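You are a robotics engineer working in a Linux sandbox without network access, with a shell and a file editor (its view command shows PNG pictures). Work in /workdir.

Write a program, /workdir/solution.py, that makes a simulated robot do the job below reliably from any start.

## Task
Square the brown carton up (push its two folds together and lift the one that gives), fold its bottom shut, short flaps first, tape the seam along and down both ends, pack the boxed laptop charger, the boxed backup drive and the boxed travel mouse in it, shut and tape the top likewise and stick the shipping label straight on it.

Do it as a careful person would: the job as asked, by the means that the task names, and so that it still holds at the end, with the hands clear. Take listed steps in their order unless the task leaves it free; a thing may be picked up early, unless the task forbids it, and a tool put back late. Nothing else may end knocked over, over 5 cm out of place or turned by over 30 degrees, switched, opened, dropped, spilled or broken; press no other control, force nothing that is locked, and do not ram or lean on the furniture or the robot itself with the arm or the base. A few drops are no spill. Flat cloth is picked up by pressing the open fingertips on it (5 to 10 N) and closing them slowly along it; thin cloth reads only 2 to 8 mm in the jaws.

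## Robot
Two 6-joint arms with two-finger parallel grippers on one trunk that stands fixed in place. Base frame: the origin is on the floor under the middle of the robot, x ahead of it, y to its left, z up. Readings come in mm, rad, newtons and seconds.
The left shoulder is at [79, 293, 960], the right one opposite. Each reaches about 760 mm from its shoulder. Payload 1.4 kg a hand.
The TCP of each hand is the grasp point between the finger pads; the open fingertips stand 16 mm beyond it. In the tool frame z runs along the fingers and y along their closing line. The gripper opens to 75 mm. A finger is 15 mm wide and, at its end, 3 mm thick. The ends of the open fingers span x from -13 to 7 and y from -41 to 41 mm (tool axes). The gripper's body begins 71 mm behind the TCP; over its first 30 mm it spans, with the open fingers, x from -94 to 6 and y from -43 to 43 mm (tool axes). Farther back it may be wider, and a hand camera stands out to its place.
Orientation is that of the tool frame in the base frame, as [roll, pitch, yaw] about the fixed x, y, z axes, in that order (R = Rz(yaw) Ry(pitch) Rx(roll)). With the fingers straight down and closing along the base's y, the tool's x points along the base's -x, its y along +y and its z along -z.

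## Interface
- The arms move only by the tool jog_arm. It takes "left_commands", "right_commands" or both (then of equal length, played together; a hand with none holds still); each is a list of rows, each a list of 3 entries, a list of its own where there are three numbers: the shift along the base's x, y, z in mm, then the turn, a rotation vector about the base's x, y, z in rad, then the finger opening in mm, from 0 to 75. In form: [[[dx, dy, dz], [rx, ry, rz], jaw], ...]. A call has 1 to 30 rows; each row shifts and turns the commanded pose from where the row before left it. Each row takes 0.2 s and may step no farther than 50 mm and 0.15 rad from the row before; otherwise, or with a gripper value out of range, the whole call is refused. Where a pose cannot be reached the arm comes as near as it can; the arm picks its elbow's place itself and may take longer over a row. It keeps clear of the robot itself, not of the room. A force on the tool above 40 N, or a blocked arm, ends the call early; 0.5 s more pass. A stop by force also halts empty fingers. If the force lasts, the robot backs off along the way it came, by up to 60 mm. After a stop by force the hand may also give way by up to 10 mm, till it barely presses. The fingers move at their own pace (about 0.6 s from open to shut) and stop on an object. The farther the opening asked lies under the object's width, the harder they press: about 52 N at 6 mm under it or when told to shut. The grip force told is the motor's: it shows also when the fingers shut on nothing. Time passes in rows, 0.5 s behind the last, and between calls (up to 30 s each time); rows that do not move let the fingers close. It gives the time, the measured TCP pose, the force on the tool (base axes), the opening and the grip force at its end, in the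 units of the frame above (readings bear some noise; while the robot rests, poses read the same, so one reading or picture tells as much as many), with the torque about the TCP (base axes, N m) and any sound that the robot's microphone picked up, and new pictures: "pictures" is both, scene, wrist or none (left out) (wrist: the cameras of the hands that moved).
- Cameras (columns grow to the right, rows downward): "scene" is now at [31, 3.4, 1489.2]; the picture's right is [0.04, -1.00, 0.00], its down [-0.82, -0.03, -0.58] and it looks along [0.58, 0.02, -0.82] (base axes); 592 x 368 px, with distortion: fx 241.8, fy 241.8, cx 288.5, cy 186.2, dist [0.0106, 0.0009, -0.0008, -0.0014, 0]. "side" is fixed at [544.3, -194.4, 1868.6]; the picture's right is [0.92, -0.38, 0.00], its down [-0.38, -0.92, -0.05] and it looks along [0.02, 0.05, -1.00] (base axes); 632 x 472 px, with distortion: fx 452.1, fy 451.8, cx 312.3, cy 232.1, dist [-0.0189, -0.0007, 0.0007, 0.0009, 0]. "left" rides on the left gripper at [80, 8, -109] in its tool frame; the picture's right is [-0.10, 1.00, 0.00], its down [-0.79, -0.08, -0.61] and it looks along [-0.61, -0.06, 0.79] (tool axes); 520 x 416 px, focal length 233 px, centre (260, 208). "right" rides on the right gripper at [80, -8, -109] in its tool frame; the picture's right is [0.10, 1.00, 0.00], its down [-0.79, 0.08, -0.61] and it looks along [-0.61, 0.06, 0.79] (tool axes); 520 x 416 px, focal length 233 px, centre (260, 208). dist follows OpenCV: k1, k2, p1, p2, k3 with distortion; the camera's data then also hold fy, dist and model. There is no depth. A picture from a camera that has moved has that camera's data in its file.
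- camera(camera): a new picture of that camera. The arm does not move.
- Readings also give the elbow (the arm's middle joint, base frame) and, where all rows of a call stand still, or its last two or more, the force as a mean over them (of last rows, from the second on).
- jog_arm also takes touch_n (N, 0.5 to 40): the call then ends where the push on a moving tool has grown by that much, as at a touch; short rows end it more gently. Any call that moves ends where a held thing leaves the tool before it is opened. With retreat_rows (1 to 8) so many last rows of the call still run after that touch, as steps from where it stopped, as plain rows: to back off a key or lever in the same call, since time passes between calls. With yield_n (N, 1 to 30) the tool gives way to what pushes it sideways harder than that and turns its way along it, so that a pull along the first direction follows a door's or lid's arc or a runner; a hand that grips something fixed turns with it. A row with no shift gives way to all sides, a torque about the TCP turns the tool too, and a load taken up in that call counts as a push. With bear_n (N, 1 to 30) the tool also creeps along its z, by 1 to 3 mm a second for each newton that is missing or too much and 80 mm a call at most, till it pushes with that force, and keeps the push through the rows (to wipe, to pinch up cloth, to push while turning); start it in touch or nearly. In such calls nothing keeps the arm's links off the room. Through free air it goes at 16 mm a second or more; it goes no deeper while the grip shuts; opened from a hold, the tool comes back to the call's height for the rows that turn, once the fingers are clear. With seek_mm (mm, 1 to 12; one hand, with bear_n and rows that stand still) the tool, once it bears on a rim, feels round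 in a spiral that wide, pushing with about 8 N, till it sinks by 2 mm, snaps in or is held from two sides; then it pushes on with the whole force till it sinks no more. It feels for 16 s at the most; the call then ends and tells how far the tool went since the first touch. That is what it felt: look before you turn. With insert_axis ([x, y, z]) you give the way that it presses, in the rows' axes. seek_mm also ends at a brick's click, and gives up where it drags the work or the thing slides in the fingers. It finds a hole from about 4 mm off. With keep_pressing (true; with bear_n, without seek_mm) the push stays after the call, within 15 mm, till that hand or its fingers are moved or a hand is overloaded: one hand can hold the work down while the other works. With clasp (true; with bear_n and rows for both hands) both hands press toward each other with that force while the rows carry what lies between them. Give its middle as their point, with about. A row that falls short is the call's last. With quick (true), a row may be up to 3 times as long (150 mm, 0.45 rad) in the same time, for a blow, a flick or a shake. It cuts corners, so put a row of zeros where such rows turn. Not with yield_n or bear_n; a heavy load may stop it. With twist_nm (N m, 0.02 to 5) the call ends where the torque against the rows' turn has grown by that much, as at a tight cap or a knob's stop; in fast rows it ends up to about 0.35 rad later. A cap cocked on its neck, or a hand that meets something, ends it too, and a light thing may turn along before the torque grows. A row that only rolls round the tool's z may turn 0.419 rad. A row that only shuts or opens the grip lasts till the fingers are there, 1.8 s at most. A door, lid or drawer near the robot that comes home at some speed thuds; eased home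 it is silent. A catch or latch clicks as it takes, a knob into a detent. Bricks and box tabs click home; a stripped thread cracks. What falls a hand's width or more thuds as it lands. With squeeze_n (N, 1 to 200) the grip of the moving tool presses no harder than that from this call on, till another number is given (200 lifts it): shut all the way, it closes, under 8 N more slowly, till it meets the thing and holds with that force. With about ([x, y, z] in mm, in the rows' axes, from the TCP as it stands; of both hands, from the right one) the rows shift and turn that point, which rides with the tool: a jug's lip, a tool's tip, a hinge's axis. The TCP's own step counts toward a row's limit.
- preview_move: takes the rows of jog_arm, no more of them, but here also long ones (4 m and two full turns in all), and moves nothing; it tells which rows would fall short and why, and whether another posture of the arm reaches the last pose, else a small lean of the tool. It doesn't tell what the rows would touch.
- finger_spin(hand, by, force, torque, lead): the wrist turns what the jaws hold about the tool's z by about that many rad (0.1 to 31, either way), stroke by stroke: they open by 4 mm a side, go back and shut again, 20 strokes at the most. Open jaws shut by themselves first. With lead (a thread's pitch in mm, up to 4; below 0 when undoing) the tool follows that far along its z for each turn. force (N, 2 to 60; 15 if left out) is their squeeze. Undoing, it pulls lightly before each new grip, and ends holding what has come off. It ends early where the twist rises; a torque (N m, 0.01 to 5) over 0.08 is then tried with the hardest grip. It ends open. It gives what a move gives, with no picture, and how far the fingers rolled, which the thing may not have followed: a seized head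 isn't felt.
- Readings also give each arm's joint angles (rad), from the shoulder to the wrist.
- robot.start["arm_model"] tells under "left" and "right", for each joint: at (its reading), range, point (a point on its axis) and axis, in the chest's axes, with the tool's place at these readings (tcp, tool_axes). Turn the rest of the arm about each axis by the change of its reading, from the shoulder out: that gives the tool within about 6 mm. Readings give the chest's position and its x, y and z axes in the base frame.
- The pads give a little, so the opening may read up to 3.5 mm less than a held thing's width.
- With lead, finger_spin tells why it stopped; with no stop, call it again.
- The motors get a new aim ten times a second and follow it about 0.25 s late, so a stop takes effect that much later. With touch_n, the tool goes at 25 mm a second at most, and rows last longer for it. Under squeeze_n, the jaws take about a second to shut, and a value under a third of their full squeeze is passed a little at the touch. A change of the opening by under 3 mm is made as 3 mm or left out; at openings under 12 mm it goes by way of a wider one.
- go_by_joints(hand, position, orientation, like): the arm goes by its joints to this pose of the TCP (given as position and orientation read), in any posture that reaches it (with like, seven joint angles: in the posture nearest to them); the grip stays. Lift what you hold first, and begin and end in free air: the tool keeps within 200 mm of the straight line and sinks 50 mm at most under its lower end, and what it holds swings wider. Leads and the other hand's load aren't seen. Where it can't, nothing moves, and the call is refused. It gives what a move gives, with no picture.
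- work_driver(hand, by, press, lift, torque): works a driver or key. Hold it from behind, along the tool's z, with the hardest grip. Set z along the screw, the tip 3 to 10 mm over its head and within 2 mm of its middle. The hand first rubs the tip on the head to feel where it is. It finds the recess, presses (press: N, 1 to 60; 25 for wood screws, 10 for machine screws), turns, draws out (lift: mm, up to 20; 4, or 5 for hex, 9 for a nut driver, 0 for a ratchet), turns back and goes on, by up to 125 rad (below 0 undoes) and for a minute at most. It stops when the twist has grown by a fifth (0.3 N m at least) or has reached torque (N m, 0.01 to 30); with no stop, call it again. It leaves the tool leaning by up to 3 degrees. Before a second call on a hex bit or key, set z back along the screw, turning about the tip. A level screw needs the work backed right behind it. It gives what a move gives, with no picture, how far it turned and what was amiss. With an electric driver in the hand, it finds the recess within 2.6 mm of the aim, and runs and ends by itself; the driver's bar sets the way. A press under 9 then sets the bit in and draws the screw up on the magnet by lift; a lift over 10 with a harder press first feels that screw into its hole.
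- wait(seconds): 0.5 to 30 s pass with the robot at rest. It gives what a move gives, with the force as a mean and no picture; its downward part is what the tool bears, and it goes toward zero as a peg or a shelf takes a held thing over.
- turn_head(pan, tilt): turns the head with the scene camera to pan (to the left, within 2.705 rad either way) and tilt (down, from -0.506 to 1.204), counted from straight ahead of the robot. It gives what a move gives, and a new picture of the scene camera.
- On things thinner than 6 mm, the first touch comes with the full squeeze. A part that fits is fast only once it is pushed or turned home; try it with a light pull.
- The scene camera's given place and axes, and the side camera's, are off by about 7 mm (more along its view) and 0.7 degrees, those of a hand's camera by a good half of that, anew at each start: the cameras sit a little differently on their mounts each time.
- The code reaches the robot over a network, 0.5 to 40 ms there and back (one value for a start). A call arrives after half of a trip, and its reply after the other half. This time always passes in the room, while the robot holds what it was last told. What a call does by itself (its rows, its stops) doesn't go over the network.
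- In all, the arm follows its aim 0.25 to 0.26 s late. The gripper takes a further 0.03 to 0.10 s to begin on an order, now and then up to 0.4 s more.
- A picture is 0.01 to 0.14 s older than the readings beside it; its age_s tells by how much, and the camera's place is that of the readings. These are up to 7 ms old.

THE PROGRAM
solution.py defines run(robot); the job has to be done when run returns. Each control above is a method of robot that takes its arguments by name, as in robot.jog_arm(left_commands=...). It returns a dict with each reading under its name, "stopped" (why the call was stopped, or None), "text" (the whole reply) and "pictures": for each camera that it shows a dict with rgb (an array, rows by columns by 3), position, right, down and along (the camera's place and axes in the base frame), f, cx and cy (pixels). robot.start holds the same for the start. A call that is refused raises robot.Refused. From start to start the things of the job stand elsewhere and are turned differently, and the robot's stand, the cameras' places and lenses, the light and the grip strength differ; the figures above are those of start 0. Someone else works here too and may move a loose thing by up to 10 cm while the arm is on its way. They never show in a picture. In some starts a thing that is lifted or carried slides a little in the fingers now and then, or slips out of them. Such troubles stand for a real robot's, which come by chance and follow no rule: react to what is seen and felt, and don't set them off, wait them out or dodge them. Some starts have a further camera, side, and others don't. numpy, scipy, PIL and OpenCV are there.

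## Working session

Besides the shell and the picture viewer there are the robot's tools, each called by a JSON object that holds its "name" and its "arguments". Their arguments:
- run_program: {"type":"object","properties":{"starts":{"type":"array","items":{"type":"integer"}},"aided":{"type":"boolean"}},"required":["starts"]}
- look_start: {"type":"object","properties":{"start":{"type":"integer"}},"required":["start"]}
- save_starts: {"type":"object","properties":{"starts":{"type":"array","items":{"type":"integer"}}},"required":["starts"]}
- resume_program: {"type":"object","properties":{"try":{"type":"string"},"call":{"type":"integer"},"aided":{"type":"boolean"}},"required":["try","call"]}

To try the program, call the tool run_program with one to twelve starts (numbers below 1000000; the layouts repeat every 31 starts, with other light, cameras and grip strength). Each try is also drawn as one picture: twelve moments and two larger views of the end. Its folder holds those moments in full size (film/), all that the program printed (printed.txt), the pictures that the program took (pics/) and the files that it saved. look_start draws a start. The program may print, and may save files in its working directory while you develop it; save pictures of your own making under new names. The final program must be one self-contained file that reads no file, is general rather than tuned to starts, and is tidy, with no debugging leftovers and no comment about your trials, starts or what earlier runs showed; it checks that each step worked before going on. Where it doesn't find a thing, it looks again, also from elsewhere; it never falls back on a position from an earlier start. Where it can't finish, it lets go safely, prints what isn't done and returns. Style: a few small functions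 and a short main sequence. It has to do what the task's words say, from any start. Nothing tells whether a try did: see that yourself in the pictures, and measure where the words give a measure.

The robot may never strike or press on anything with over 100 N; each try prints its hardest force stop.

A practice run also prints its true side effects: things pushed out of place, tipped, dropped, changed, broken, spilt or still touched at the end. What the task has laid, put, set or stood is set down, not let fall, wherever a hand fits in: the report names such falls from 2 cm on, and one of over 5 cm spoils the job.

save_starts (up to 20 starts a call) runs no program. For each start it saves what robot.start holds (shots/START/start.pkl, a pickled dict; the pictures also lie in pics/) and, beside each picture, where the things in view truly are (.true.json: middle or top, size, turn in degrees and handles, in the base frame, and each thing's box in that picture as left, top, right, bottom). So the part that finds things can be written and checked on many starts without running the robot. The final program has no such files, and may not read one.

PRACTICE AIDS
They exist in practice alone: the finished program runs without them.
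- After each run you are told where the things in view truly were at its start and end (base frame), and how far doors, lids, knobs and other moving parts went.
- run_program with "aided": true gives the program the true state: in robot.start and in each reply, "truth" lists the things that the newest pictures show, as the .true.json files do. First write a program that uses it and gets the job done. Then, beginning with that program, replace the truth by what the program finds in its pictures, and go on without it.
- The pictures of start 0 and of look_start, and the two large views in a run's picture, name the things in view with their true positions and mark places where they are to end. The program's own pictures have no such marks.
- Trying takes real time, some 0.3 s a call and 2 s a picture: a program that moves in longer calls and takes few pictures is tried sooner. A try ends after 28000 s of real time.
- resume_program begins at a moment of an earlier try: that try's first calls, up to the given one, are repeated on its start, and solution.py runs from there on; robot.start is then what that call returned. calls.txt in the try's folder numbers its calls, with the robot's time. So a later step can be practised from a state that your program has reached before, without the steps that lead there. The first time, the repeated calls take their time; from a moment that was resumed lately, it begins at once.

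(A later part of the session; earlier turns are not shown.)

{"name": "run_program", "arguments": {"starts": [35,49,53,46,47,51,52,54], "aided": true}}

```text
start 35: the program ran to its end; ended at 1276 s after 779 calls; force stops 0; side effects: carton back top is still touched; carton front top is still touched; picture: runs/136_start35/film.png
truly, at the start (base frame, mm): brown carton middle [406.0, -187.0, 742.0], turned -10.0 degrees; boxed laptop charger middle [312.0, 122.0, 757.0], turned -100.0 degrees; brown carton inside top [398.0, -226.0, 818.0], turned -10.0 degrees; boxed backup drive middle [434.0, 49.0, 752.0], turned 159.0 degrees; boxed travel mouse middle [388.0, 264.0, 758.0], turned 126.0 degrees; shipping label middle [547.0, 96.0, 815.0], turned -97.0 degrees; brown carton left wall middle [376.0, -181.0, 748.0], turned to 2.0 degrees (shut 90.0, open 0.0); brown carton left bottom flap middle [361.0, -260.0, 748.0], turned to 0.0 degrees (shut 90.0, open 0.0); brown carton front bottom flap middle [390.0, -269.0, 742.0], turned to 0.0 degrees (shut 90.0, open 0.0); brown carton left top flap middle [390.0, -103.0, 748.0], turned to 0.0 degrees (shut 90.0, open 0.0); brown carton front top flap middle [421.0, -104.0, 742.0], turned to 0.0 degrees (shut 90.0, open 0.0); brown carton back wall middle [553.0, -214.0, 751.0], turned to 178.0 degrees (shut 90.0, open 0.0); brown carton back bottom flap middle [538.0, -297.0, 751.0], turned to 0.0 degrees (shut 90.0, open 0.0); label feeder middle [573.0, 93.0, 777.0], turned -97.0 degrees; brown carton back top flap middle [568.0, -132.0, 751.0], turned to 0.0 degrees (shut 90.0, open 0.0)
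truly, at the end (base frame, mm): boxed laptop charger middle [450.0, -196.0, 764.0], turned 132.0 degrees; boxed travel mouse middle [503.0, -143.0, 789.0], turned 134.0 degrees; shipping label middle [547.0, 96.0, 815.0], turned -97.0 degrees; brown carton left top flap middle [429.0, -116.0, 829.0], turned to 89.6 degrees (shut 90.0, open 0.0); brown carton back top flap middle [447.0, -192.0, 834.0], turned to 88.9 degrees (shut 90.0, open 0.0); brown carton left wall middle [403.0, -88.0, 787.0], turned to 89.9 degrees (shut 90.0, open 0.0); brown carton front top flap middle [504.0, -140.0, 834.0], turned to 88.7 degrees (shut 90.0, open 0.0); brown carton back wall middle [419.0, -219.0, 787.0], turned to 90.1 degrees (shut 90.0, open 0.0); brown carton right top flap middle [522.0, -216.0, 829.0], turned to 89.6 degrees (shut 90.0, open 0.0); brown carton right bottom flap middle [522.0, -216.0, 745.0], turned to 89.7 degrees (shut 90.0, open 0.0); brown carton right wall middle [548.0, -244.0, 787.0], turned to 89.9 degrees (shut 90.0, open 0.0); label feeder middle [573.0, 93.0, 777.0], turned -97.0 degrees; red tape gun middle [603.0, -469.0, 769.0], turned 113.0 degrees; carton leaflet middle [840.0, -150.0, 873.0], turned -80.0 degrees
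truly, parts that move: brown carton left wall turns from 90 (shut) to 0 (open) degrees: 2 at the start, 2 to 135 on the way, 89.9 at the end; brown carton left bottom flap turns from 90 (shut) to 0 (open) degrees: 0 at the start, 0 to 94.1 on the way, 89.7 at the end; brown carton front bottom flap turns from 90 (shut) to 0 (open) degrees: 0 at the start, -7.2 to 90.3 on the way, 90 at the end; brown carton left top flap turns from 90 (shut) to 0 (open) degrees: 0 at the start, 0 to 90 on the way, 89.6 at the end; brown carton front top flap turns from 90 (shut) to 0 (open) degrees: 0 at the start, -25.8 to 90.3 on the way, 88.7 at the end; brown carton back wall turns from 90 (shut) to 0 (open) degrees: 178 at the start, 45 to 178 on the way, 90.1 at the end; brown carton back bottom flap turns from 90 (shut) to 0 (open) degrees: 0 at the start, -24.2 to 90.3 on the way, 90 at the end; brown carton back top flap turns from 90 (shut) to 0 (open) degrees: 0 at the start, -8 to 90.3 on the way, 88.9 at the end

start 49: the program ran to its end; ended at 1515 s after 941 calls; force stops 0; side effects: none; picture: runs/136_start49/film.png
truly, at the start (base frame, mm): brown carton middle [431.0, -255.0, 742.0], turned -8.0 degrees; boxed laptop charger middle [363.0, 95.0, 757.0], turned 88.0 degrees; brown carton inside top [425.0, -294.0, 818.0], turned -8.0 degrees; boxed backup drive middle [453.0, 115.0, 752.0], turned -113.0 degrees; boxed travel mouse middle [447.0, 262.0, 758.0], turned 77.0 degrees; shipping label middle [582.0, 101.0, 815.0], turned -124.0 degrees; brown carton left wall middle [401.0, -251.0, 748.0], turned to 2.0 degrees (shut 90.0, open 0.0); brown carton left top flap middle [412.0, -172.0, 748.0], turned to 0.0 degrees (shut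 90.0, open 0.0); brown carton left bottom flap middle [390.0, -330.0, 748.0], turned to 0.0 degrees (shut 90.0, open 0.0); brown carton front top flap middle [442.0, -172.0, 742.0], turned to 0.0 degrees (shut 90.0, open 0.0); brown carton front bottom flap middle [419.0, -338.0, 742.0], turned to 0.0 degrees (shut 90.0, open 0.0); brown carton back wall middle [579.0, -276.0, 751.0], turned to 178.0 degrees (shut 90.0, open 0.0); brown carton back top flap middle [591.0, -193.0, 751.0], turned to 0.0 degrees (shut 90.0, open 0.0); brown carton back bottom flap middle [567.0, -359.0, 751.0], turned to 0.0 degrees (shut 90.0, open 0.0); red tape gun middle [495.0, -559.0, 769.0], turned 22.0 degrees; label feeder middle [604.0, 87.0, 777.0], turned -124.0 degrees
truly, at the end (base frame, mm): brown carton middle [521.0, -112.0, 787.0], turned -46.0 degrees; shipping label middle [452.0, -176.0, 835.0], turned -137.0 degrees
truly, parts that move: brown carton left wall turns from 90 (shut) to 0 (open) degrees: 2 at the start, 2 to 135 on the way, 90 at the end; brown carton left top flap turns from 90 (shut) to 0 (open) degrees: 0 at the start, 0 to 94.2 on the way, 89.9 at the end; brown carton left bottom flap turns from 90 (shut) to 0 (open) degrees: 0 at the start, 0 to 92.4 on the way, 89.7 at the end; brown carton front top flap turns from 90 (shut) to 0 (open) degrees: 0 at the start, -25.3 to 90.3 on the way, 90.2 at the end; brown carton front bottom flap turns from 90 (shut) to 0 (open) degrees: 0 at the start, -7.4 to 90.3 on the way, 90 at the end; brown carton back wall turns from 90 (shut) to 0 (open) degrees: 178 at the start, 45 to 178 on the way, 90 at the end; brown carton back top flap turns from 90 (shut) to 0 (open) degrees: 0 at the start, -8.2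 to 90.3 on the way, 90.2 at the end; brown carton back bottom flap turns from 90 (shut) to 0 (open) degrees: 0 at the start, -24.5 to 90.3 on the way, 90 at the end

start 53: the program ran to its end; ended at 712 s after 409 calls; force stops 0; side effects: none; picture: runs/136_start53/film.png
truly, at the start (base frame, mm): boxed laptop charger middle [501.0, 95.0, 757.0], turned -127.0 degrees; brown carton inside top [394.0, -63.0, 818.0], turned -136.0 degrees; boxed backup drive middle [570.0, 31.0, 752.0], turned 54.0 degrees; boxed travel mouse middle [585.0, 184.0, 758.0], turned -29.0 degrees; shipping label middle [639.0, -45.0, 815.0], turned -135.0 degrees; brown carton back wall middle [313.0, -195.0, 751.0], turned to 178.0 degrees (shut 90.0, open 0.0); brown carton back top flap middle [371.0, -256.0, 751.0], turned to 0.0 degrees (shut 90.0, open 0.0); brown carton back bottom flap middle [255.0, -134.0, 751.0], turned to 0.0 degrees (shut 90.0, open 0.0); brown carton left wall middle [443.0, -71.0, 748.0], turned to 2.0 degrees (shut 90.0, open 0.0); brown carton front top flap middle [479.0, -152.0, 742.0], turned to 0.0 degrees (shut 90.0, open 0.0); brown carton left top flap middle [498.0, -129.0, 748.0], turned to 0.0 degrees (shut 90.0, open 0.0); brown carton front bottom flap middle [364.0, -31.0, 742.0], turned to 0.0 degrees (shut 90.0, open 0.0); brown carton left bottom flap middle [388.0, -13.0, 748.0], turned to 0.0 degrees (shut 90.0, open 0.0); carton leaflet middle [634.0, -379.0, 873.0], turned -140.0 degrees; label feeder middle [658.0, -63.0, 777.0], turned -135.0 degrees; red tape gun middle [185.0, -522.0, 769.0], turned -30.0 degrees
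truly, at the end (base frame, mm): brown carton middle [337.0, -112.0, 861.0], turned -53.0 degrees; boxed laptop charger middle [501.0, 95.0, 757.0], turned -127.0 degrees; brown carton inside top [398.0, -66.0, 901.0], turned -53.0 degrees; boxed backup drive middle [576.0, 43.0, 752.0], turned 56.0 degrees; boxed travel mouse middle [585.0, 184.0, 758.0], turned -29.0 degrees; shipping label middle [639.0, -45.0, 815.0], turned -135.0 degrees; red tape gun middle [407.0, -631.0, 769.0], turned 33.0 degrees; yellow screen cloth middle [180.0, -793.0, 761.0], its own corners [[260.0, -720.0, 742.0], [238.0, -810.0, 747.0], [55.0, -813.0, 741.0], [172.0, -739.0, 741.0]], 21% lying open
truly, parts that move: brown carton back wall turns from 90 (shut) to 0 (open) degrees: 178 at the start, 45 to 178 on the way, 90.1 at the end; brown carton back top flap turns from 90 (shut) to 0 (open) degrees: 0 at the start, -0.1 to 1.5 on the way, 0.2 at the end; brown carton back bottom flap turns from 90 (shut) to 0 (open) degrees: 0 at the start, -24.1 to 90.3 on the way, 51.6 at the end; brown carton left wall turns from 90 (shut) to 0 (open) degrees: 2 at the start, 2 to 135 on the way, 89.9 at the end; brown carton front top flap turns from 90 (shut) to 0 (open) degrees: 0 at the start, -3.8 to 3.3 on the way, 0.9 at the end; brown carton left top flap turns from 90 (shut) to 0 (open) degrees: 0 at the start, -0.1 to 1.3 on the way, -0.1 at the end; brown carton front bottom flap turns from 90 (shut) to 0 (open) degrees: 0 at the start, -14.7 to 90.3 on the way, 52 at the end; brown carton left bottom flap turns from 90 (shut) to 0 (open) degrees: 0 at the start, 0 to 94 on the way, 87.2 at the end

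start 46: the program ran to its end; ended at 1422 s after 882 calls; force stops 0; side effects: none; picture: runs/136_start46/film.png
truly, at the start (base frame, mm): brown carton middle [453.0, -184.0, 742.0], turned -91.0 degrees; boxed laptop charger middle [398.0, 52.0, 757.0], turned 169.0 degrees; brown carton inside top [414.0, -183.0, 818.0], turned -91.0 degrees; boxed backup drive middle [531.0, 102.0, 752.0], turned -108.0 degrees; boxed travel mouse middle [486.0, 245.0, 758.0], turned 10.0 degrees; shipping label middle [672.0, 63.0, 815.0], turned -91.0 degrees; brown carton front bottom flap middle [369.0, -182.0, 742.0], turned to 0.0 degrees (shut 90.0, open 0.0); brown carton left bottom flap middle [374.0, -152.0, 748.0], turned to 0.0 degrees (shut 90.0, open 0.0); brown carton back bottom flap middle [367.0, -332.0, 751.0], turned to 0.0 degrees (shut 90.0, open 0.0); brown carton left wall middle [454.0, -154.0, 748.0], turned to 2.0 degrees (shut 90.0, open 0.0); brown carton back wall middle [451.0, -334.0, 751.0], turned to 178.0 degrees (shut 90.0, open 0.0); brown carton left top flap middle [534.0, -155.0, 748.0], turned to 0.0 degrees (shut 90.0, open 0.0); brown carton front top flap middle [537.0, -185.0, 742.0], turned to 0.0 degrees (shut 90.0, open 0.0); brown carton back top flap middle [535.0, -335.0, 751.0], turned to 0.0 degrees (shut 90.0, open 0.0); label feeder middle [698.0, 63.0, 777.0], turned -91.0 degrees; red tape gun middle [506.0, -578.0, 769.0], turned 0.0 degrees
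truly, at the end (base frame, mm): brown carton middle [529.0, -115.0, 787.0], turned -48.0 degrees; boxed laptop charger middle [446.0, -196.0, 764.0], turned 132.0 degrees; shipping label middle [458.0, -174.0, 835.0], turned -136.0 degrees
truly, parts that move: brown carton front bottom flap turns from 90 (shut) to 0 (open) degrees: 0 at the start, -14.3 to 90.3 on the way, 90 at the end; brown carton left bottom flap turns from 90 (shut) to 0 (open) degrees: 0 at the start, 0 to 93.7 on the way, 89.7 at the end; brown carton back bottom flap turns from 90 (shut) to 0 (open) degrees: 0 at the start, -24.6 to 90.3 on the way, 90 at the end; brown carton left wall turns from 90 (shut) to 0 (open) degrees: 2 at the start, 2 to 135 on the way, 89.9 at the end; brown carton back wall turns from 90 (shut) to 0 (open) degrees: 178 at the start, 45 to 178 on the way, 90.1 at the end; brown carton left top flap turns from 90 (shut) to 0 (open) degrees: 0 at the start, 0 to 92.4 on the way, 89.9 at the end; brown carton front top flap turns from 90 (shut) to 0 (open) degrees: 0 at the start, -26.3 to 90.3 on the way, 90.2 at the end; brown carton back top flap turns from 90 (shut) to 0 (open) degrees: 0 at the start, -7.6 to 90.3 on the way, 90.2 at the end

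start 47: the program ran to its end; ended at 1494 s after 914 calls; force stops 0; side effects: none; picture: runs/136_start47/film.png
truly, at the start (base frame, mm): brown carton middle [500.0, -165.0, 742.0], turned -90.0 degrees; boxed laptop charger middle [402.0, 156.0, 757.0], turned 21.0 degrees; brown carton inside top [460.0, -165.0, 818.0], turned -90.0 degrees; boxed backup drive middle [477.0, 59.0, 752.0], turned 171.0 degrees; boxed travel mouse middle [457.0, 268.0, 758.0], turned 39.0 degrees; shipping label middle [664.0, 70.0, 815.0], turned -90.0 degrees; brown carton left bottom flap middle [420.0, -135.0, 748.0], turned to 0.0 degrees (shut 90.0, open 0.0); brown carton front bottom flap middle [416.0, -165.0, 742.0], turned to 0.0 degrees (shut 90.0, open 0.0); brown carton back bottom flap middle [416.0, -315.0, 751.0], turned to 0.0 degrees (shut 90.0, open 0.0); brown carton left wall middle [500.0, -135.0, 748.0], turned to 2.0 degrees (shut 90.0, open 0.0); brown carton back wall middle [500.0, -315.0, 751.0], turned to 178.0 degrees (shut 90.0, open 0.0); brown carton left top flap middle [580.0, -135.0, 748.0], turned to 0.0 degrees (shut 90.0, open 0.0); brown carton front top flap middle [584.0, -165.0, 742.0], turned to 0.0 degrees (shut 90.0, open 0.0); brown carton back top flap middle [584.0, -315.0, 751.0], turned to 0.0 degrees (shut 90.0, open 0.0); label feeder middle [690.0, 70.0, 777.0], turned -90.0 degrees
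truly, at the end (base frame, mm): brown carton middle [521.0, -114.0, 787.0], turned -47.0 degrees; boxed laptop charger middle [442.0, -195.0, 764.0], turned -46.0 degrees; shipping label middle [448.0, -177.0, 835.0], turned -136.0 degrees
truly, parts that move: brown carton left bottom flap turns from 90 (shut) to 0 (open) degrees: 0 at the start, 0 to 91.8 on the way, 89.7 at the end; brown carton front bottom flap turns from 90 (shut) to 0 (open) degrees: 0 at the start, -7.1 to 90.3 on the way, 90 at the end; brown carton back bottom flap turns from 90 (shut) to 0 (open) degrees: 0 at the start, -25.4 to 90.3 on the way, 90 at the end; brown carton left wall turns from 90 (shut) to 0 (open) degrees: 2 at the start, 2 to 135 on the way, 89.9 at the end; brown carton back wall turns from 90 (shut) to 0 (open) degrees: 178 at the start, 45 to 178 on the way, 90.1 at the end; brown carton left top flap turns from 90 (shut) to 0 (open) degrees: 0 at the start, 0 to 91.5 on the way, 89.9 at the end; brown carton front top flap turns from 90 (shut) to 0 (open) degrees: 0 at the start, -27.4 to 90.3 on the way, 90.2 at the end; brown carton back top flap turns from 90 (shut) to 0 (open) degrees: 0 at the start, -6.9 to 90.3 on the way, 90.2 at the end

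start 51: the program ran to its end; ended at 565 s after 329 calls; force stops 0; side effects: none; picture: runs/136_start51/film.png
truly, at the start (base frame, mm): brown carton middle [447.0, -81.0, 742.0], turned -96.0 degrees; boxed laptop charger middle [343.0, 148.0, 757.0], turned -44.0 degrees; brown carton inside top [408.0, -77.0, 818.0], turned -96.0 degrees; boxed backup drive middle [468.0, 143.0, 752.0], turned -111.0 degrees; boxed travel mouse middle [393.0, 283.0, 758.0], turned -171.0 degrees; shipping label middle [666.0, 164.0, 815.0], turned -99.0 degrees; brown carton left bottom flap middle [371.0, -42.0, 748.0], turned to 0.0 degrees (shut 90.0, open 0.0); brown carton front bottom flap middle [364.0, -72.0, 742.0], turned to 0.0 degrees (shut 90.0, open 0.0); brown carton left wall middle [451.0, -51.0, 748.0], turned to 2.0 degrees (shut 90.0, open 0.0); brown carton back bottom flap middle [348.0, -221.0, 751.0], turned to 0.0 degrees (shut 90.0, open 0.0); brown carton back wall middle [431.0, -230.0, 751.0], turned to 178.0 degrees (shut 90.0, open 0.0); brown carton left top flap middle [530.0, -60.0, 748.0], turned to 0.0 degrees (shut 90.0, open 0.0); brown carton front top flap middle [531.0, -90.0, 742.0], turned to 0.0 degrees (shut 90.0, open 0.0); brown carton back top flap middle [514.0, -239.0, 751.0], turned to 0.0 degrees (shut 90.0, open 0.0)
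truly, at the end (base frame, mm): brown carton middle [384.0, -98.0, 861.0], turned -61.0 degrees; boxed laptop charger middle [343.0, 148.0, 757.0], turned -44.0 degrees; brown carton inside top [451.0, -61.0, 901.0], turned -61.0 degrees; boxed backup drive middle [468.0, 143.0, 752.0], turned -111.0 degrees; boxed travel mouse middle [393.0, 283.0, 758.0], turned -171.0 degrees; shipping label middle [666.0, 164.0, 815.0], turned -99.0 degrees; red tape gun middle [401.0, -625.0, 769.0], turned 33.0 degrees; yellow screen cloth middle [788.0, -684.0, 761.0], its own corners [[792.0, -575.0, 742.0], [841.0, -655.0, 747.0], [713.0, -786.0, 741.0], [744.0, -651.0, 741.0]], 21% lying open
truly, parts that move: brown carton left bottom flap turns from 90 (shut) to 0 (open) degrees: 0 at the start, 0 to 105.9 on the way, 85.4 at the end; brown carton front bottom flap turns from 90 (shut) to 0 (open) degrees: 0 at the start, -15.3 to 74.2 on the way, 34.3 at the end; brown carton left wall turns from 90 (shut) to 0 (open) degrees: 2 at the start, 2 to 135 on the way, 90 at the end; brown carton back bottom flap turns from 90 (shut) to 0 (open) degrees: 0 at the start, -23.9 to 68.8 on the way, 35.5 at the end; brown carton back wall turns from 90 (shut) to 0 (open) degrees: 178 at the start, 45 to 178 on the way, 90 at the end; brown carton left top flap turns from 90 (shut) to 0 (open) degrees: 0 at the start, 0 to 0 on the way, 0 at the end; brown carton front top flap turns from 90 (shut) to 0 (open) degrees: 0 at the start, -4.6 to 3.5 on the way, -0.8 at the end; brown carton back top flap turns from 90 (shut) to 0 (open) degrees: 0 at the start, -0.1 to 3.1 on the way, 0.7 at the end

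start 52: the program ran to its end; ended at 1306 s after 781 calls; force stops 0; side effects: carton back top is still touched; carton front top is still touched; picture: runs/136_start52/film.png
truly, at the start (base frame, mm): boxed laptop charger middle [398.0, 80.0, 757.0], turned 154.0 degrees; brown carton inside top [460.0, -165.0, 818.0], turned -90.0 degrees; boxed backup drive middle [543.0, 112.0, 752.0], turned -67.0 degrees; boxed travel mouse middle [430.0, 260.0, 758.0], turned 65.0 degrees; shipping label middle [664.0, 70.0, 815.0], turned -90.0 degrees; brown carton left bottom flap middle [420.0, -135.0, 748.0], turned to 0.0 degrees (shut 90.0, open 0.0); brown carton front bottom flap middle [416.0, -165.0, 742.0], turned to 0.0 degrees (shut 90.0, open 0.0); brown carton left wall middle [500.0, -135.0, 748.0], turned to 2.0 degrees (shut 90.0, open 0.0); brown carton back bottom flap middle [416.0, -315.0, 751.0], turned to 0.0 degrees (shut 90.0, open 0.0); brown carton back wall middle [500.0, -315.0, 751.0], turned to 178.0 degrees (shut 90.0, open 0.0); brown carton left top flap middle [580.0, -135.0, 748.0], turned to 0.0 degrees (shut 90.0, open 0.0); brown carton front top flap middle [584.0, -165.0, 742.0], turned to 0.0 degrees (shut 90.0, open 0.0); brown carton back top flap middle [584.0, -315.0, 751.0], turned to 0.0 degrees (shut 90.0, open 0.0); label feeder middle [690.0, 70.0, 777.0], turned -90.0 degrees
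truly, at the end (base frame, mm): brown carton middle [532.0, -108.0, 787.0], turned -47.0 degrees; boxed laptop charger middle [450.0, -190.0, 764.0], turned 134.0 degrees; boxed travel mouse middle [503.0, -138.0, 789.0], turned 134.0 degrees; shipping label middle [664.0, 70.0, 815.0], turned -90.0 degrees; brown carton left top flap middle [429.0, -111.0, 829.0], turned to 89.6 degrees (shut 90.0, open 0.0); brown carton front top flap middle [505.0, -135.0, 834.0], turned to 88.1 degrees (shut 90.0, open 0.0); brown carton back top flap middle [448.0, -188.0, 834.0], turned to 88.3 degrees (shut 90.0, open 0.0); brown carton left wall middle [403.0, -83.0, 787.0], turned to 89.9 degrees (shut 90.0, open 0.0); brown carton back wall middle [421.0, -214.0, 787.0], turned to 90.1 degrees (shut 90.0, open 0.0); brown carton right top flap middle [524.0, -211.0, 829.0], turned to 89.6 degrees (shut 90.0, open 0.0); brown carton right bottom flap middle [524.0, -211.0, 745.0], turned to 89.7 degrees (shut 90.0, open 0.0); brown carton right wall middle [550.0, -239.0, 787.0], turned to 89.9 degrees (shut 90.0, open 0.0); label feeder middle [690.0, 70.0, 777.0], turned -90.0 degrees
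truly, parts that move: brown carton left bottom flap turns from 90 (shut) to 0 (open) degrees: 0 at the start, 0 to 92 on the way, 89.7 at the end; brown carton front bottom flap turns from 90 (shut) to 0 (open) degrees: 0 at the start, -14.5 to 90.3 on the way, 90 at the end; brown carton left wall turns from 90 (shut) to 0 (open) degrees: 2 at the start, 2 to 135 on the way, 89.9 at the end; brown carton back bottom flap turns from 90 (shut) to 0 (open) degrees: 0 at the start, -23.4 to 90.3 on the way, 90 at the end; brown carton back wall turns from 90 (shut) to 0 (open) degrees: 178 at the start, 45 to 178 on the way, 90.1 at the end; brown carton left top flap turns from 90 (shut) to 0 (open) degrees: 0 at the start, -0.1 to 90 on the way, 89.6 at the end; brown carton front top flap turns from 90 (shut) to 0 (open) degrees: 0 at the start, -26.7 to 90.3 on the way, 88.1 at the end; brown carton back top flap turns from 90 (shut) to 0 (open) degrees: 0 at the start, -7.8 to 90.3 on the way, 88.3 at the end

start 54: the program ran to its end; ended at 1493 s after 926 calls; force stops 0; side effects: none; picture: runs/136_start54/film.png
truly, at the start (base frame, mm): brown carton middle [533.0, -122.0, 742.0], turned -98.0 degrees; boxed laptop charger middle [407.0, 65.0, 757.0], turned 35.0 degrees; brown carton inside top [494.0, -117.0, 818.0], turned -98.0 degrees; boxed backup drive middle [534.0, 134.0, 752.0], turned -80.0 degrees; boxed travel mouse middle [432.0, 230.0, 758.0], turned 150.0 degrees; shipping label middle [664.0, 70.0, 815.0], turned -90.0 degrees; brown carton left bottom flap middle [458.0, -82.0, 748.0], turned to 0.0 degrees (shut 90.0, open 0.0); brown carton front bottom flap middle [450.0, -111.0, 742.0], turned to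 0.0 degrees (shut 90.0, open 0.0); brown carton back bottom flap middle [430.0, -260.0, 751.0], turned to 0.0 degrees (shut 90.0, open 0.0); brown carton right bottom flap middle [430.0, -290.0, 744.0], turned to -0.0 degrees (shut 90.0, open 0.0); brown carton left wall middle [537.0, -93.0, 748.0], turned to 2.0 degrees (shut 90.0, open 0.0); brown carton back wall middle [513.0, -271.0, 751.0], turned to 178.0 degrees (shut 90.0, open 0.0); label feeder middle [690.0, 70.0, 777.0], turned -90.0 degrees; brown carton left top flap middle [616.0, -103.0, 748.0], turned to 0.0 degrees (shut 90.0, open 0.0)
truly, at the end (base frame, mm): brown carton middle [531.0, -107.0, 787.0], turned -47.0 degrees; shipping label middle [462.0, -169.0, 836.0], turned -136.0 degrees
truly, parts that move: brown carton left bottom flap turns from 90 (shut) to 0 (open) degrees: 0 at the start, 0 to 95.4 on the way, 89.7 at the end; brown carton front bottom flap turns from 90 (shut) to 0 (open) degrees: 0 at the start, -7.7 to 90.3 on the way, 90 at the end; brown carton back bottom flap turns from 90 (shut) to 0 (open) degrees: 0 at the start, -24.7 to 90 on the way, 90 at the end; brown carton right bottom flap turns from 90 (shut) to 0 (open) degrees: -0 at the start, -0 to 96.4 on the way, 89.7 at the end; brown carton left wall turns from 90 (shut) to 0 (open) degrees: 2 at the start, 2 to 135 on the way, 89.9 at the end; brown carton back wall turns from 90 (shut) to 0 (open) degrees: 178 at the start, 45 to 178 on the way, 90.1 at the end; brown carton left top flap turns from 90 (shut) to 0 (open) degrees: 0 at the start, 0 to 90.6 on the way, 89.8 at the end; brown carton front top flap turns from 90 (shut) to 0 (open) degrees: 0 at the start, -25.5 to 90 on the way, 89.9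 at the end
```

```bash
cd /workdir; tools/sm 136 "FAILED|RETRY|TROUBLE|ANCHOR|RELOC|SHORT" 220
```

```text
== 136_start35 9 fold the long top flaps call 742 t 1211.0
 TROUBLE stopped in row 4 (right hand): the held thing left the tool; the commanded pose is now the measured [] [array([361, -678, 803])]
 # RETRY gun stopped in row 4 (right hand): the held thing left the tool; the commanded pose is now the measured one
 TROUBLE stopped in row 27 (right hand): the held thing left the tool; the commanded pose is now the measured [] [array([554, -547, 1033])]
 # RETRY gun stopped in row 27 (right hand): the held thing left the tool; the commanded pose is now the measured one
 # RETRY gun the right hand finds no room
 # RETRY gun the right hand finds no room
FAILED Trouble('the right hand finds no room') [('steps', 139), ('tape_seam', 1862), ('persist', 1122), ('bring_gun', 1819), ('fetch_gun', 1182), ('park_gun', 1178)]
== 136_start46 12 put the tape gun back call 882 t 1421.7
== 136_start47 12 put the tape gun back call 914 t 1494.4
== 136_start49 12 put the tape gun back call 941 t 1514.7
== 136_start51 4 fold the long bottom flaps call 293 t 496.6
FAILED Trouble('the tape does not stick') [('steps', 139), ('tape_seam', 1864), ('run_tape', 1841), ('lay', 1779)]
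== 136_start52 9 fold the long top flaps call 745 t 1241.5
 # RETRY charger the charger has been moved
 TROUBLE stopped in row 3 (right hand): the held thing left the tool; the commanded pose is now the measured [] [array([588, -501, 1083])]
 # RETRY gun stopped in row 3 (right hand): the held thing left the tool; the commanded pose is now the measured one
 # RETRY gun the right hand finds no room
 # RETRY gun the right hand finds no room
FAILED Trouble('the right hand finds no room') [('steps', 139), ('tape_seam', 1862), ('persist', 1122), ('bring_gun', 1819), ('fetch_gun', 1182), ('park_gun', 1178)]
== 136_start53 4 fold the long bottom flaps call 373 t 642.2
FAILED Trouble('the tape does not stick') [('steps', 139), ('tape_seam', 1864), ('run_tape', 1841), ('lay', 1779)]
== 136_start54 12 put the tape gun back call 926 t 1492.9
```

```bash
cd /workdir && ls && wc -l src/*.py && cat src/60_gun.py
```

```text
__pycache__
backup
build
pics
runs
shots
solution.py
src
start0
tools
v
   152 src/10_base.py
   337 src/20_sight.py
    91 src/30_things.py
   197 src/40_arms.py
   157 src/45_plan.py
   188 src/50_survey.py
    67 src/60_gun.py
    80 src/61_slide.py
   156 src/62_square.py
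   286 src/64_flaps.py
   159 src/66_tape.py
    69 src/68_turn.py
   109 src/70_pack.py
    97 src/72_label.py
    29 src/90_main.py
  2174 total


# ---------------------------------------------------------------- handling the tape gun

HANDLE, ROLLER, GUN_MIDDLE = np.array([[-106, -26.5, 0], [103, -60, 0], [-16, -6.5, 0]])
GUN_WEIGHT, GUN_PARTS = 4.5, (((-60, 118), (-74, 54), (-30, 30)), ((-192, -60), (-38, -15), (-17, 17)))
CARRY_GRASPS, WORK_GRASP = [reaching(0, slope) for slope in (80, 70, 60, 90)], reaching(0, 70, 180)
PARKING = np.array([425, -605, 32])


def gun_aim(pose, grasp, lift=0.0, jaw=None):
    """The hand round the handle of a gun that lies at pose."""
    axes = turn(Z, pose[2])
    return Aim(on_bench(pose, 29 + lift) + axes @ HANDLE, axes @ grasp, jaw, at=ZERO)


def take_gun(bot, grasp):
    go(bot, 'right', gun_aim(bot.belief['gun'], grasp, 85, 60))
    confirm(bot, 'gun', 'right')
    pose = bot.belief['gun']
    bot.move(15, hold=0, right=gun_aim(pose, grasp, 40))
    bot.move(10, options=GENTLY, right=gun_aim(pose, grasp))
    if not 17 < bot.grip('right', 0) < 27:
        raise Trouble('the tape gun is not in the hand')
    bot.belief.drop('gun')
    bulk = np.vstack([list(product(*part)) for part in GUN_PARTS])
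    bot.loads['right'] = Load(GUN_WEIGHT, (GUN_MIDDLE - HANDLE) @ grasp, (bulk - HANDLE) @ grasp)
    bot.move(15, right=gun_aim(pose, grasp, 45))
    bot.homes.setdefault('gun', pose)


def lay_gun(bot, grasp, pose):
    bot.move(20, right=gun_aim(pose, grasp, 45))
    bot.move(8, right=gun_aim(pose, grasp, 1))
    bot.loads['right'] = Load()
    bot.move(hold=2, right=gun_aim(pose, grasp))
    bot.grip('right', 60)
    bot.belief.set('gun', pose, [4, 4, 3], gun_shape)
    bot.move(20, right=gun_aim(pose, grasp, 85))


def move_gun(bot, goal):
    """Carry the gun to a pose, unless it lies there."""
    start = bot.belief['gun']
    if np.linalg.norm(np.r_[goal[:2] - start[:2], 2 * wrap(goal[2] - start[2])]) < 25:
        return
    plans = ([gun_aim(pose, grasp, lift, 60) for pose in (start, goal) for lift in (0, 85)] for grasp in CARRY_GRASPS)
    grasp = turn(Z, -start[2]) @ choose(bot, 'right', plans, [obstacles(bot, ['gun'])], enough=10)[0].tool
    take_gun(bot, grasp)
    go(bot, 'right', gun_aim(goal, grasp, 60))
    lay_gun(bot, grasp, goal)


def park_gun(bot):
    """Lay the gun out of the carton's way, turned so that the hand can take it to work with it."""
    move_gun(bot, inboard(bot, PARKING, 85))


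def fetch_gun(bot):
    park_gun(bot)
    take_gun(bot, WORK_GRASP)


def return_gun(bot):
    move_gun(bot, bot.homes['gun'])
    confirm(bot, 'gun', 'right')
    go(bot, 'right', REST)
```

```bash
cd /workdir && cat src/66_tape.py src/90_main.py
```

```text
# ---------------------------------------------------------------- taping

END_WALL, TAPE_DOWN = LONG / 2 + BOARD + 12, -47.0
ROLLER_PUSH, WALL_HOLD = 6.0, 27.0


def roller_aim(bot, along, height, tilt, force=ZERO):
    """The gun upright over the seam, its roller's axis so far along the carton and over its top.

    At tilt 0 the gun points straight down; with a negative tilt its handle leads the way.
    """
    pose = bot.belief['carton']
    ahead = level(pose[2])
    x, y = mix(-Z, ahead, tilt), mix(-ahead, -Z, tilt)
    point = on_bench(pose, rim(bot) + BOARD / 2 + height) + along * ahead
    return Aim(point, np.column_stack([x, y, np.cross(x, y)]) @ WORK_GRASP, None, force, WORK_GRASP.T @ (ROLLER - HANDLE))


def gun_tilt(along, height):
    return np.interp(along, [-100, 0, 100], [18 if height < 0 else 10, 0, -57])


def gun_walls(aim):
    """The held gun as obstacles."""
    axes = aim.tool @ WORK_GRASP.T
    parts = [(np.mean(part, 1), np.ptp(part, 1) / 2) for part in GUN_PARTS]
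    return [(*faces(slab('red', tcp_of(aim) + axes @ (middle - HANDLE - half * Z), *(axes * half * [1, 1, 2]).T)), False)
            for middle, half in parts]


class Roller:
    """Steers the gun's roller over the carton; lead makes up for the arm's lag, shift for the carton's place."""

    def __init__(self, bot):
        self.bot, self.shift, self.lead = bot, ZERO, ZERO

    def aim(self, along, height, tilt, force):
        aim = roller_aim(self.bot, along, height, tilt, force)
        return aim._replace(point=aim.point + self.shift + self.lead)

    def to(self, along, height, out=ZERO, push=ROLLER_PUSH, within=20):
        """Bring the roller to a place; out is the normal of the face that it presses on."""
        bot = self.bot
        for _ in range(6):
            self.lead = self.lead - (self.lead @ out) * out
            aim = self.aim(along, height, gun_tilt(along, height), -push * out)
            bot.move(6, right=aim)
            miss = bot.where('right', aim.at).point - aim.point + self.lead
            m = level(bot.belief['carton'][2]); F = np.array([m, np.cross(m, Z), Z])  # DEV
            bot.note(along, height, 'miss', *[np.round(F @ v).astype(int) for v in (miss, self.lead, self.shift, bot.force('right'))])
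            if abs(miss @ out) > 14 or np.linalg.norm(miss) > 30:
                break
            self.shift = self.shift + 0.7 * (miss @ out) * out
            self.lead = np.clip(self.lead - 0.6 * miss, -25, 25)
            if np.linalg.norm(miss) < within:
                return
        raise Trouble('the roller has left its track')

    def lay(self, places, out, rips, ease_off=True):
        """Roll through places on a face; the tape is heard to rip off its roll as it sticks."""
        self.bot.heard.clear()
        for place, push in [(places[0], 3), *product(places, [ROLLER_PUSH])] + [(places[-1], 3)] * ease_off:
            self.to(*place, out, push)
        self.bot.note('heard', self.bot.heard)
        if self.bot.heard.count('rip') < rips:
            raise Trouble('the tape does not stick')

    def cut(self, out):
        """Tilt the gun on the far end till its blade parts the tape."""
        self.bot.heard.clear()
        for tilt in (-50, -44, -39, -35, -31):
            self.bot.move(6, right=self.aim(END_WALL, TAPE_DOWN, tilt, -ROLLER_PUSH * out))
            if 'snap' in self.bot.heard:
                self.bot.move(10, right=[self.aim(END_WALL + off, TAPE_DOWN, tilt, ZERO) for off, tilt in ((8, tilt), (30, -57))])
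                return
        raise Trouble('the tape is not cut')


def hold_beside_seam(bot):
    """Move the left hand off the seam, to press on the far flap out of the gun's way."""
    heading = bot.belief['carton'][2]
    passes = [roller_aim(bot, along, 13, gun_tilt(along, 13)) for along in (-30, 20, 60, 100)]
    passes += [roller_aim(bot, END_WALL + off, height, tilt) for off, height, tilt in
               ((0, 0, -57), (0, TAPE_DOWN, -57), (0, TAPE_DOWN, -35), (30, TAPE_DOWN, -57))]
    spots = (Aim(on_flap(bot, FAR, 90, 18, along, 2), reaching(heading - off, slope, roll), 0)
             for along in (35, 55, 15) for slope in (40, 30, 50) for off in (220, 210, 230, 200, 190) for roll in (-45, -90, 0))
    spot = choose(bot, 'left', ([spot] * len(passes) for spot in spots),
                  [scene_with(bot, {}, range(4)) + gun_walls(aim) for aim in passes], passes, 14)[0]
    withdraw(bot, 'left')
    bot.move(left=[spot._replace(point=spot.point + 70 * Z), spot._replace(point=spot.point + 10 * Z)])
    bot.move(5, left=spot)
    bear_down(bot, 10)


def bear_down(bot, force):
    bot.move(left=bot.shifted('left', force=-force * Z))


def gun_gate(bot):
    """The gun upright off the carton's right end, and joint angles that have it swung aside from there."""
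    aim = roller_aim(bot, -170, 30, 0)
    return aim, inverse('right', tcp_of(aim), aim.tool)[0] - [0.35, 0, 0, 0, 0, 0]


def bring_gun(bot):
    fetch_gun(bot)
    bot.move(right=bot.shifted('right', 75 * Z))
    gate, aside = gun_gate(bot)
    bot.travel(hold=0, right=aside)
    bot.travel(right=gate)


def put_gun_by(bot):
    """Lift the gun over the carton and lay it down again."""
    park, above = inboard(bot, PARKING, 85), BENCH + rim(bot) + 60 - bot.aims['right'].point[2]
    bot.move(right=[bot.shifted('right', above * Z, force=ZERO), roller_aim(bot, 0, 75, -10), roller_aim(bot, -150, 70, -5)])
    bot.travel(hold=0, right=gun_gate(bot)[1])
    bot.travel(right=gun_aim(park, WORK_GRASP, 120))
    lay_gun(bot, WORK_GRASP, park)


def run_tape(bot):
    """While the left hand holds the long flaps, tape up the right end, along the seam and down the left end."""
    along, roller = level(bot.belief['carton'][2]), Roller(bot)
    bot.move(15, right=[roller_aim(bot, -END_WALL - off, TAPE_DOWN, 18) for off in (28, 8)])
    bear_down(bot, WALL_HOLD)
    roller.to(-END_WALL - 6, TAPE_DOWN, within=5)
    roller.lay([(-END_WALL, height) for height in np.linspace(TAPE_DOWN, -13, 5)], -along, 2)
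    roller.to(-END_WALL - 1, 8)
    bear_down(bot, 12)
    check_carton(bot)
    roller.shift = ZERO
    roller.to(-END_WALL + 5, 18, within=5)
    roller.to(-97, 18, within=6)
    roller.lead = roller.lead - (roller.lead @ along) * along
    roller.lay([(place, 13) for place in range(-95, -30, 10)], Z, 2)
    hold_beside_seam(bot)
    roller.lay([(place, 13) for place in range(-30, 91, 10)], Z, 4, ease_off=False)
    if all(succeeds(roller.to, 100, 13, Z, push) for push in (ROLLER_PUSH, 3)):
        roller.to(104, 17)
        roller.to(END_WALL - 2, 14, within=4)
    roller.to(END_WALL + 5, -4, within=4)
    bear_down(bot, WALL_HOLD)
    roller.lay([(END_WALL, height) for height in np.linspace(-10, TAPE_DOWN, 5)], along, 2)
    roller.cut(along)


def tape_seam(bot):
    persist(bot, 'gun', ['right'], bring_gun)
    try:
        run_tape(bot)
    finally:
        withdraw(bot, 'left')
        go(bot, 'left', REST)
        if not succeeds(put_gun_by, bot):
            recover(bot, 'gun', ['right'])
    watch_carton(bot, [8, 8, 4, 1, 1, 1, 1, 1])


# ---------------------------------------------------------------- the job

STEPS = [('find the things', survey),
         ('square the carton up', square_up),
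         ('stand it bottom up', stand_tube),
         ('fold the short bottom flaps', shut_short_flaps),
         ('fold the long bottom flaps', shut_long_flaps),
         ('tape the bottom', tape_seam),
         ('turn the carton over', turn_over),
         ('pack it', pack_all),
         ('fold the short top flaps', shut_short_flaps),
         ('fold the long top flaps', shut_long_flaps),
         ('tape the top', tape_seam),
         ('stick the label on', label_carton),
         ('put the tape gun back', lambda bot: persist(bot, 'gun', ['right'], return_gun))]


def run(robot):
    bot = Bot(robot)
    for done, (_, step) in enumerate(STEPS):
        try:
            step(bot)
        except Trouble as trouble:
            for hand in HANDS:
                succeeds(let_go, bot, hand)
            print(f'Stopped: {trouble}. Not done:', ', '.join(words for words, _ in STEPS[done:]))
            return
```

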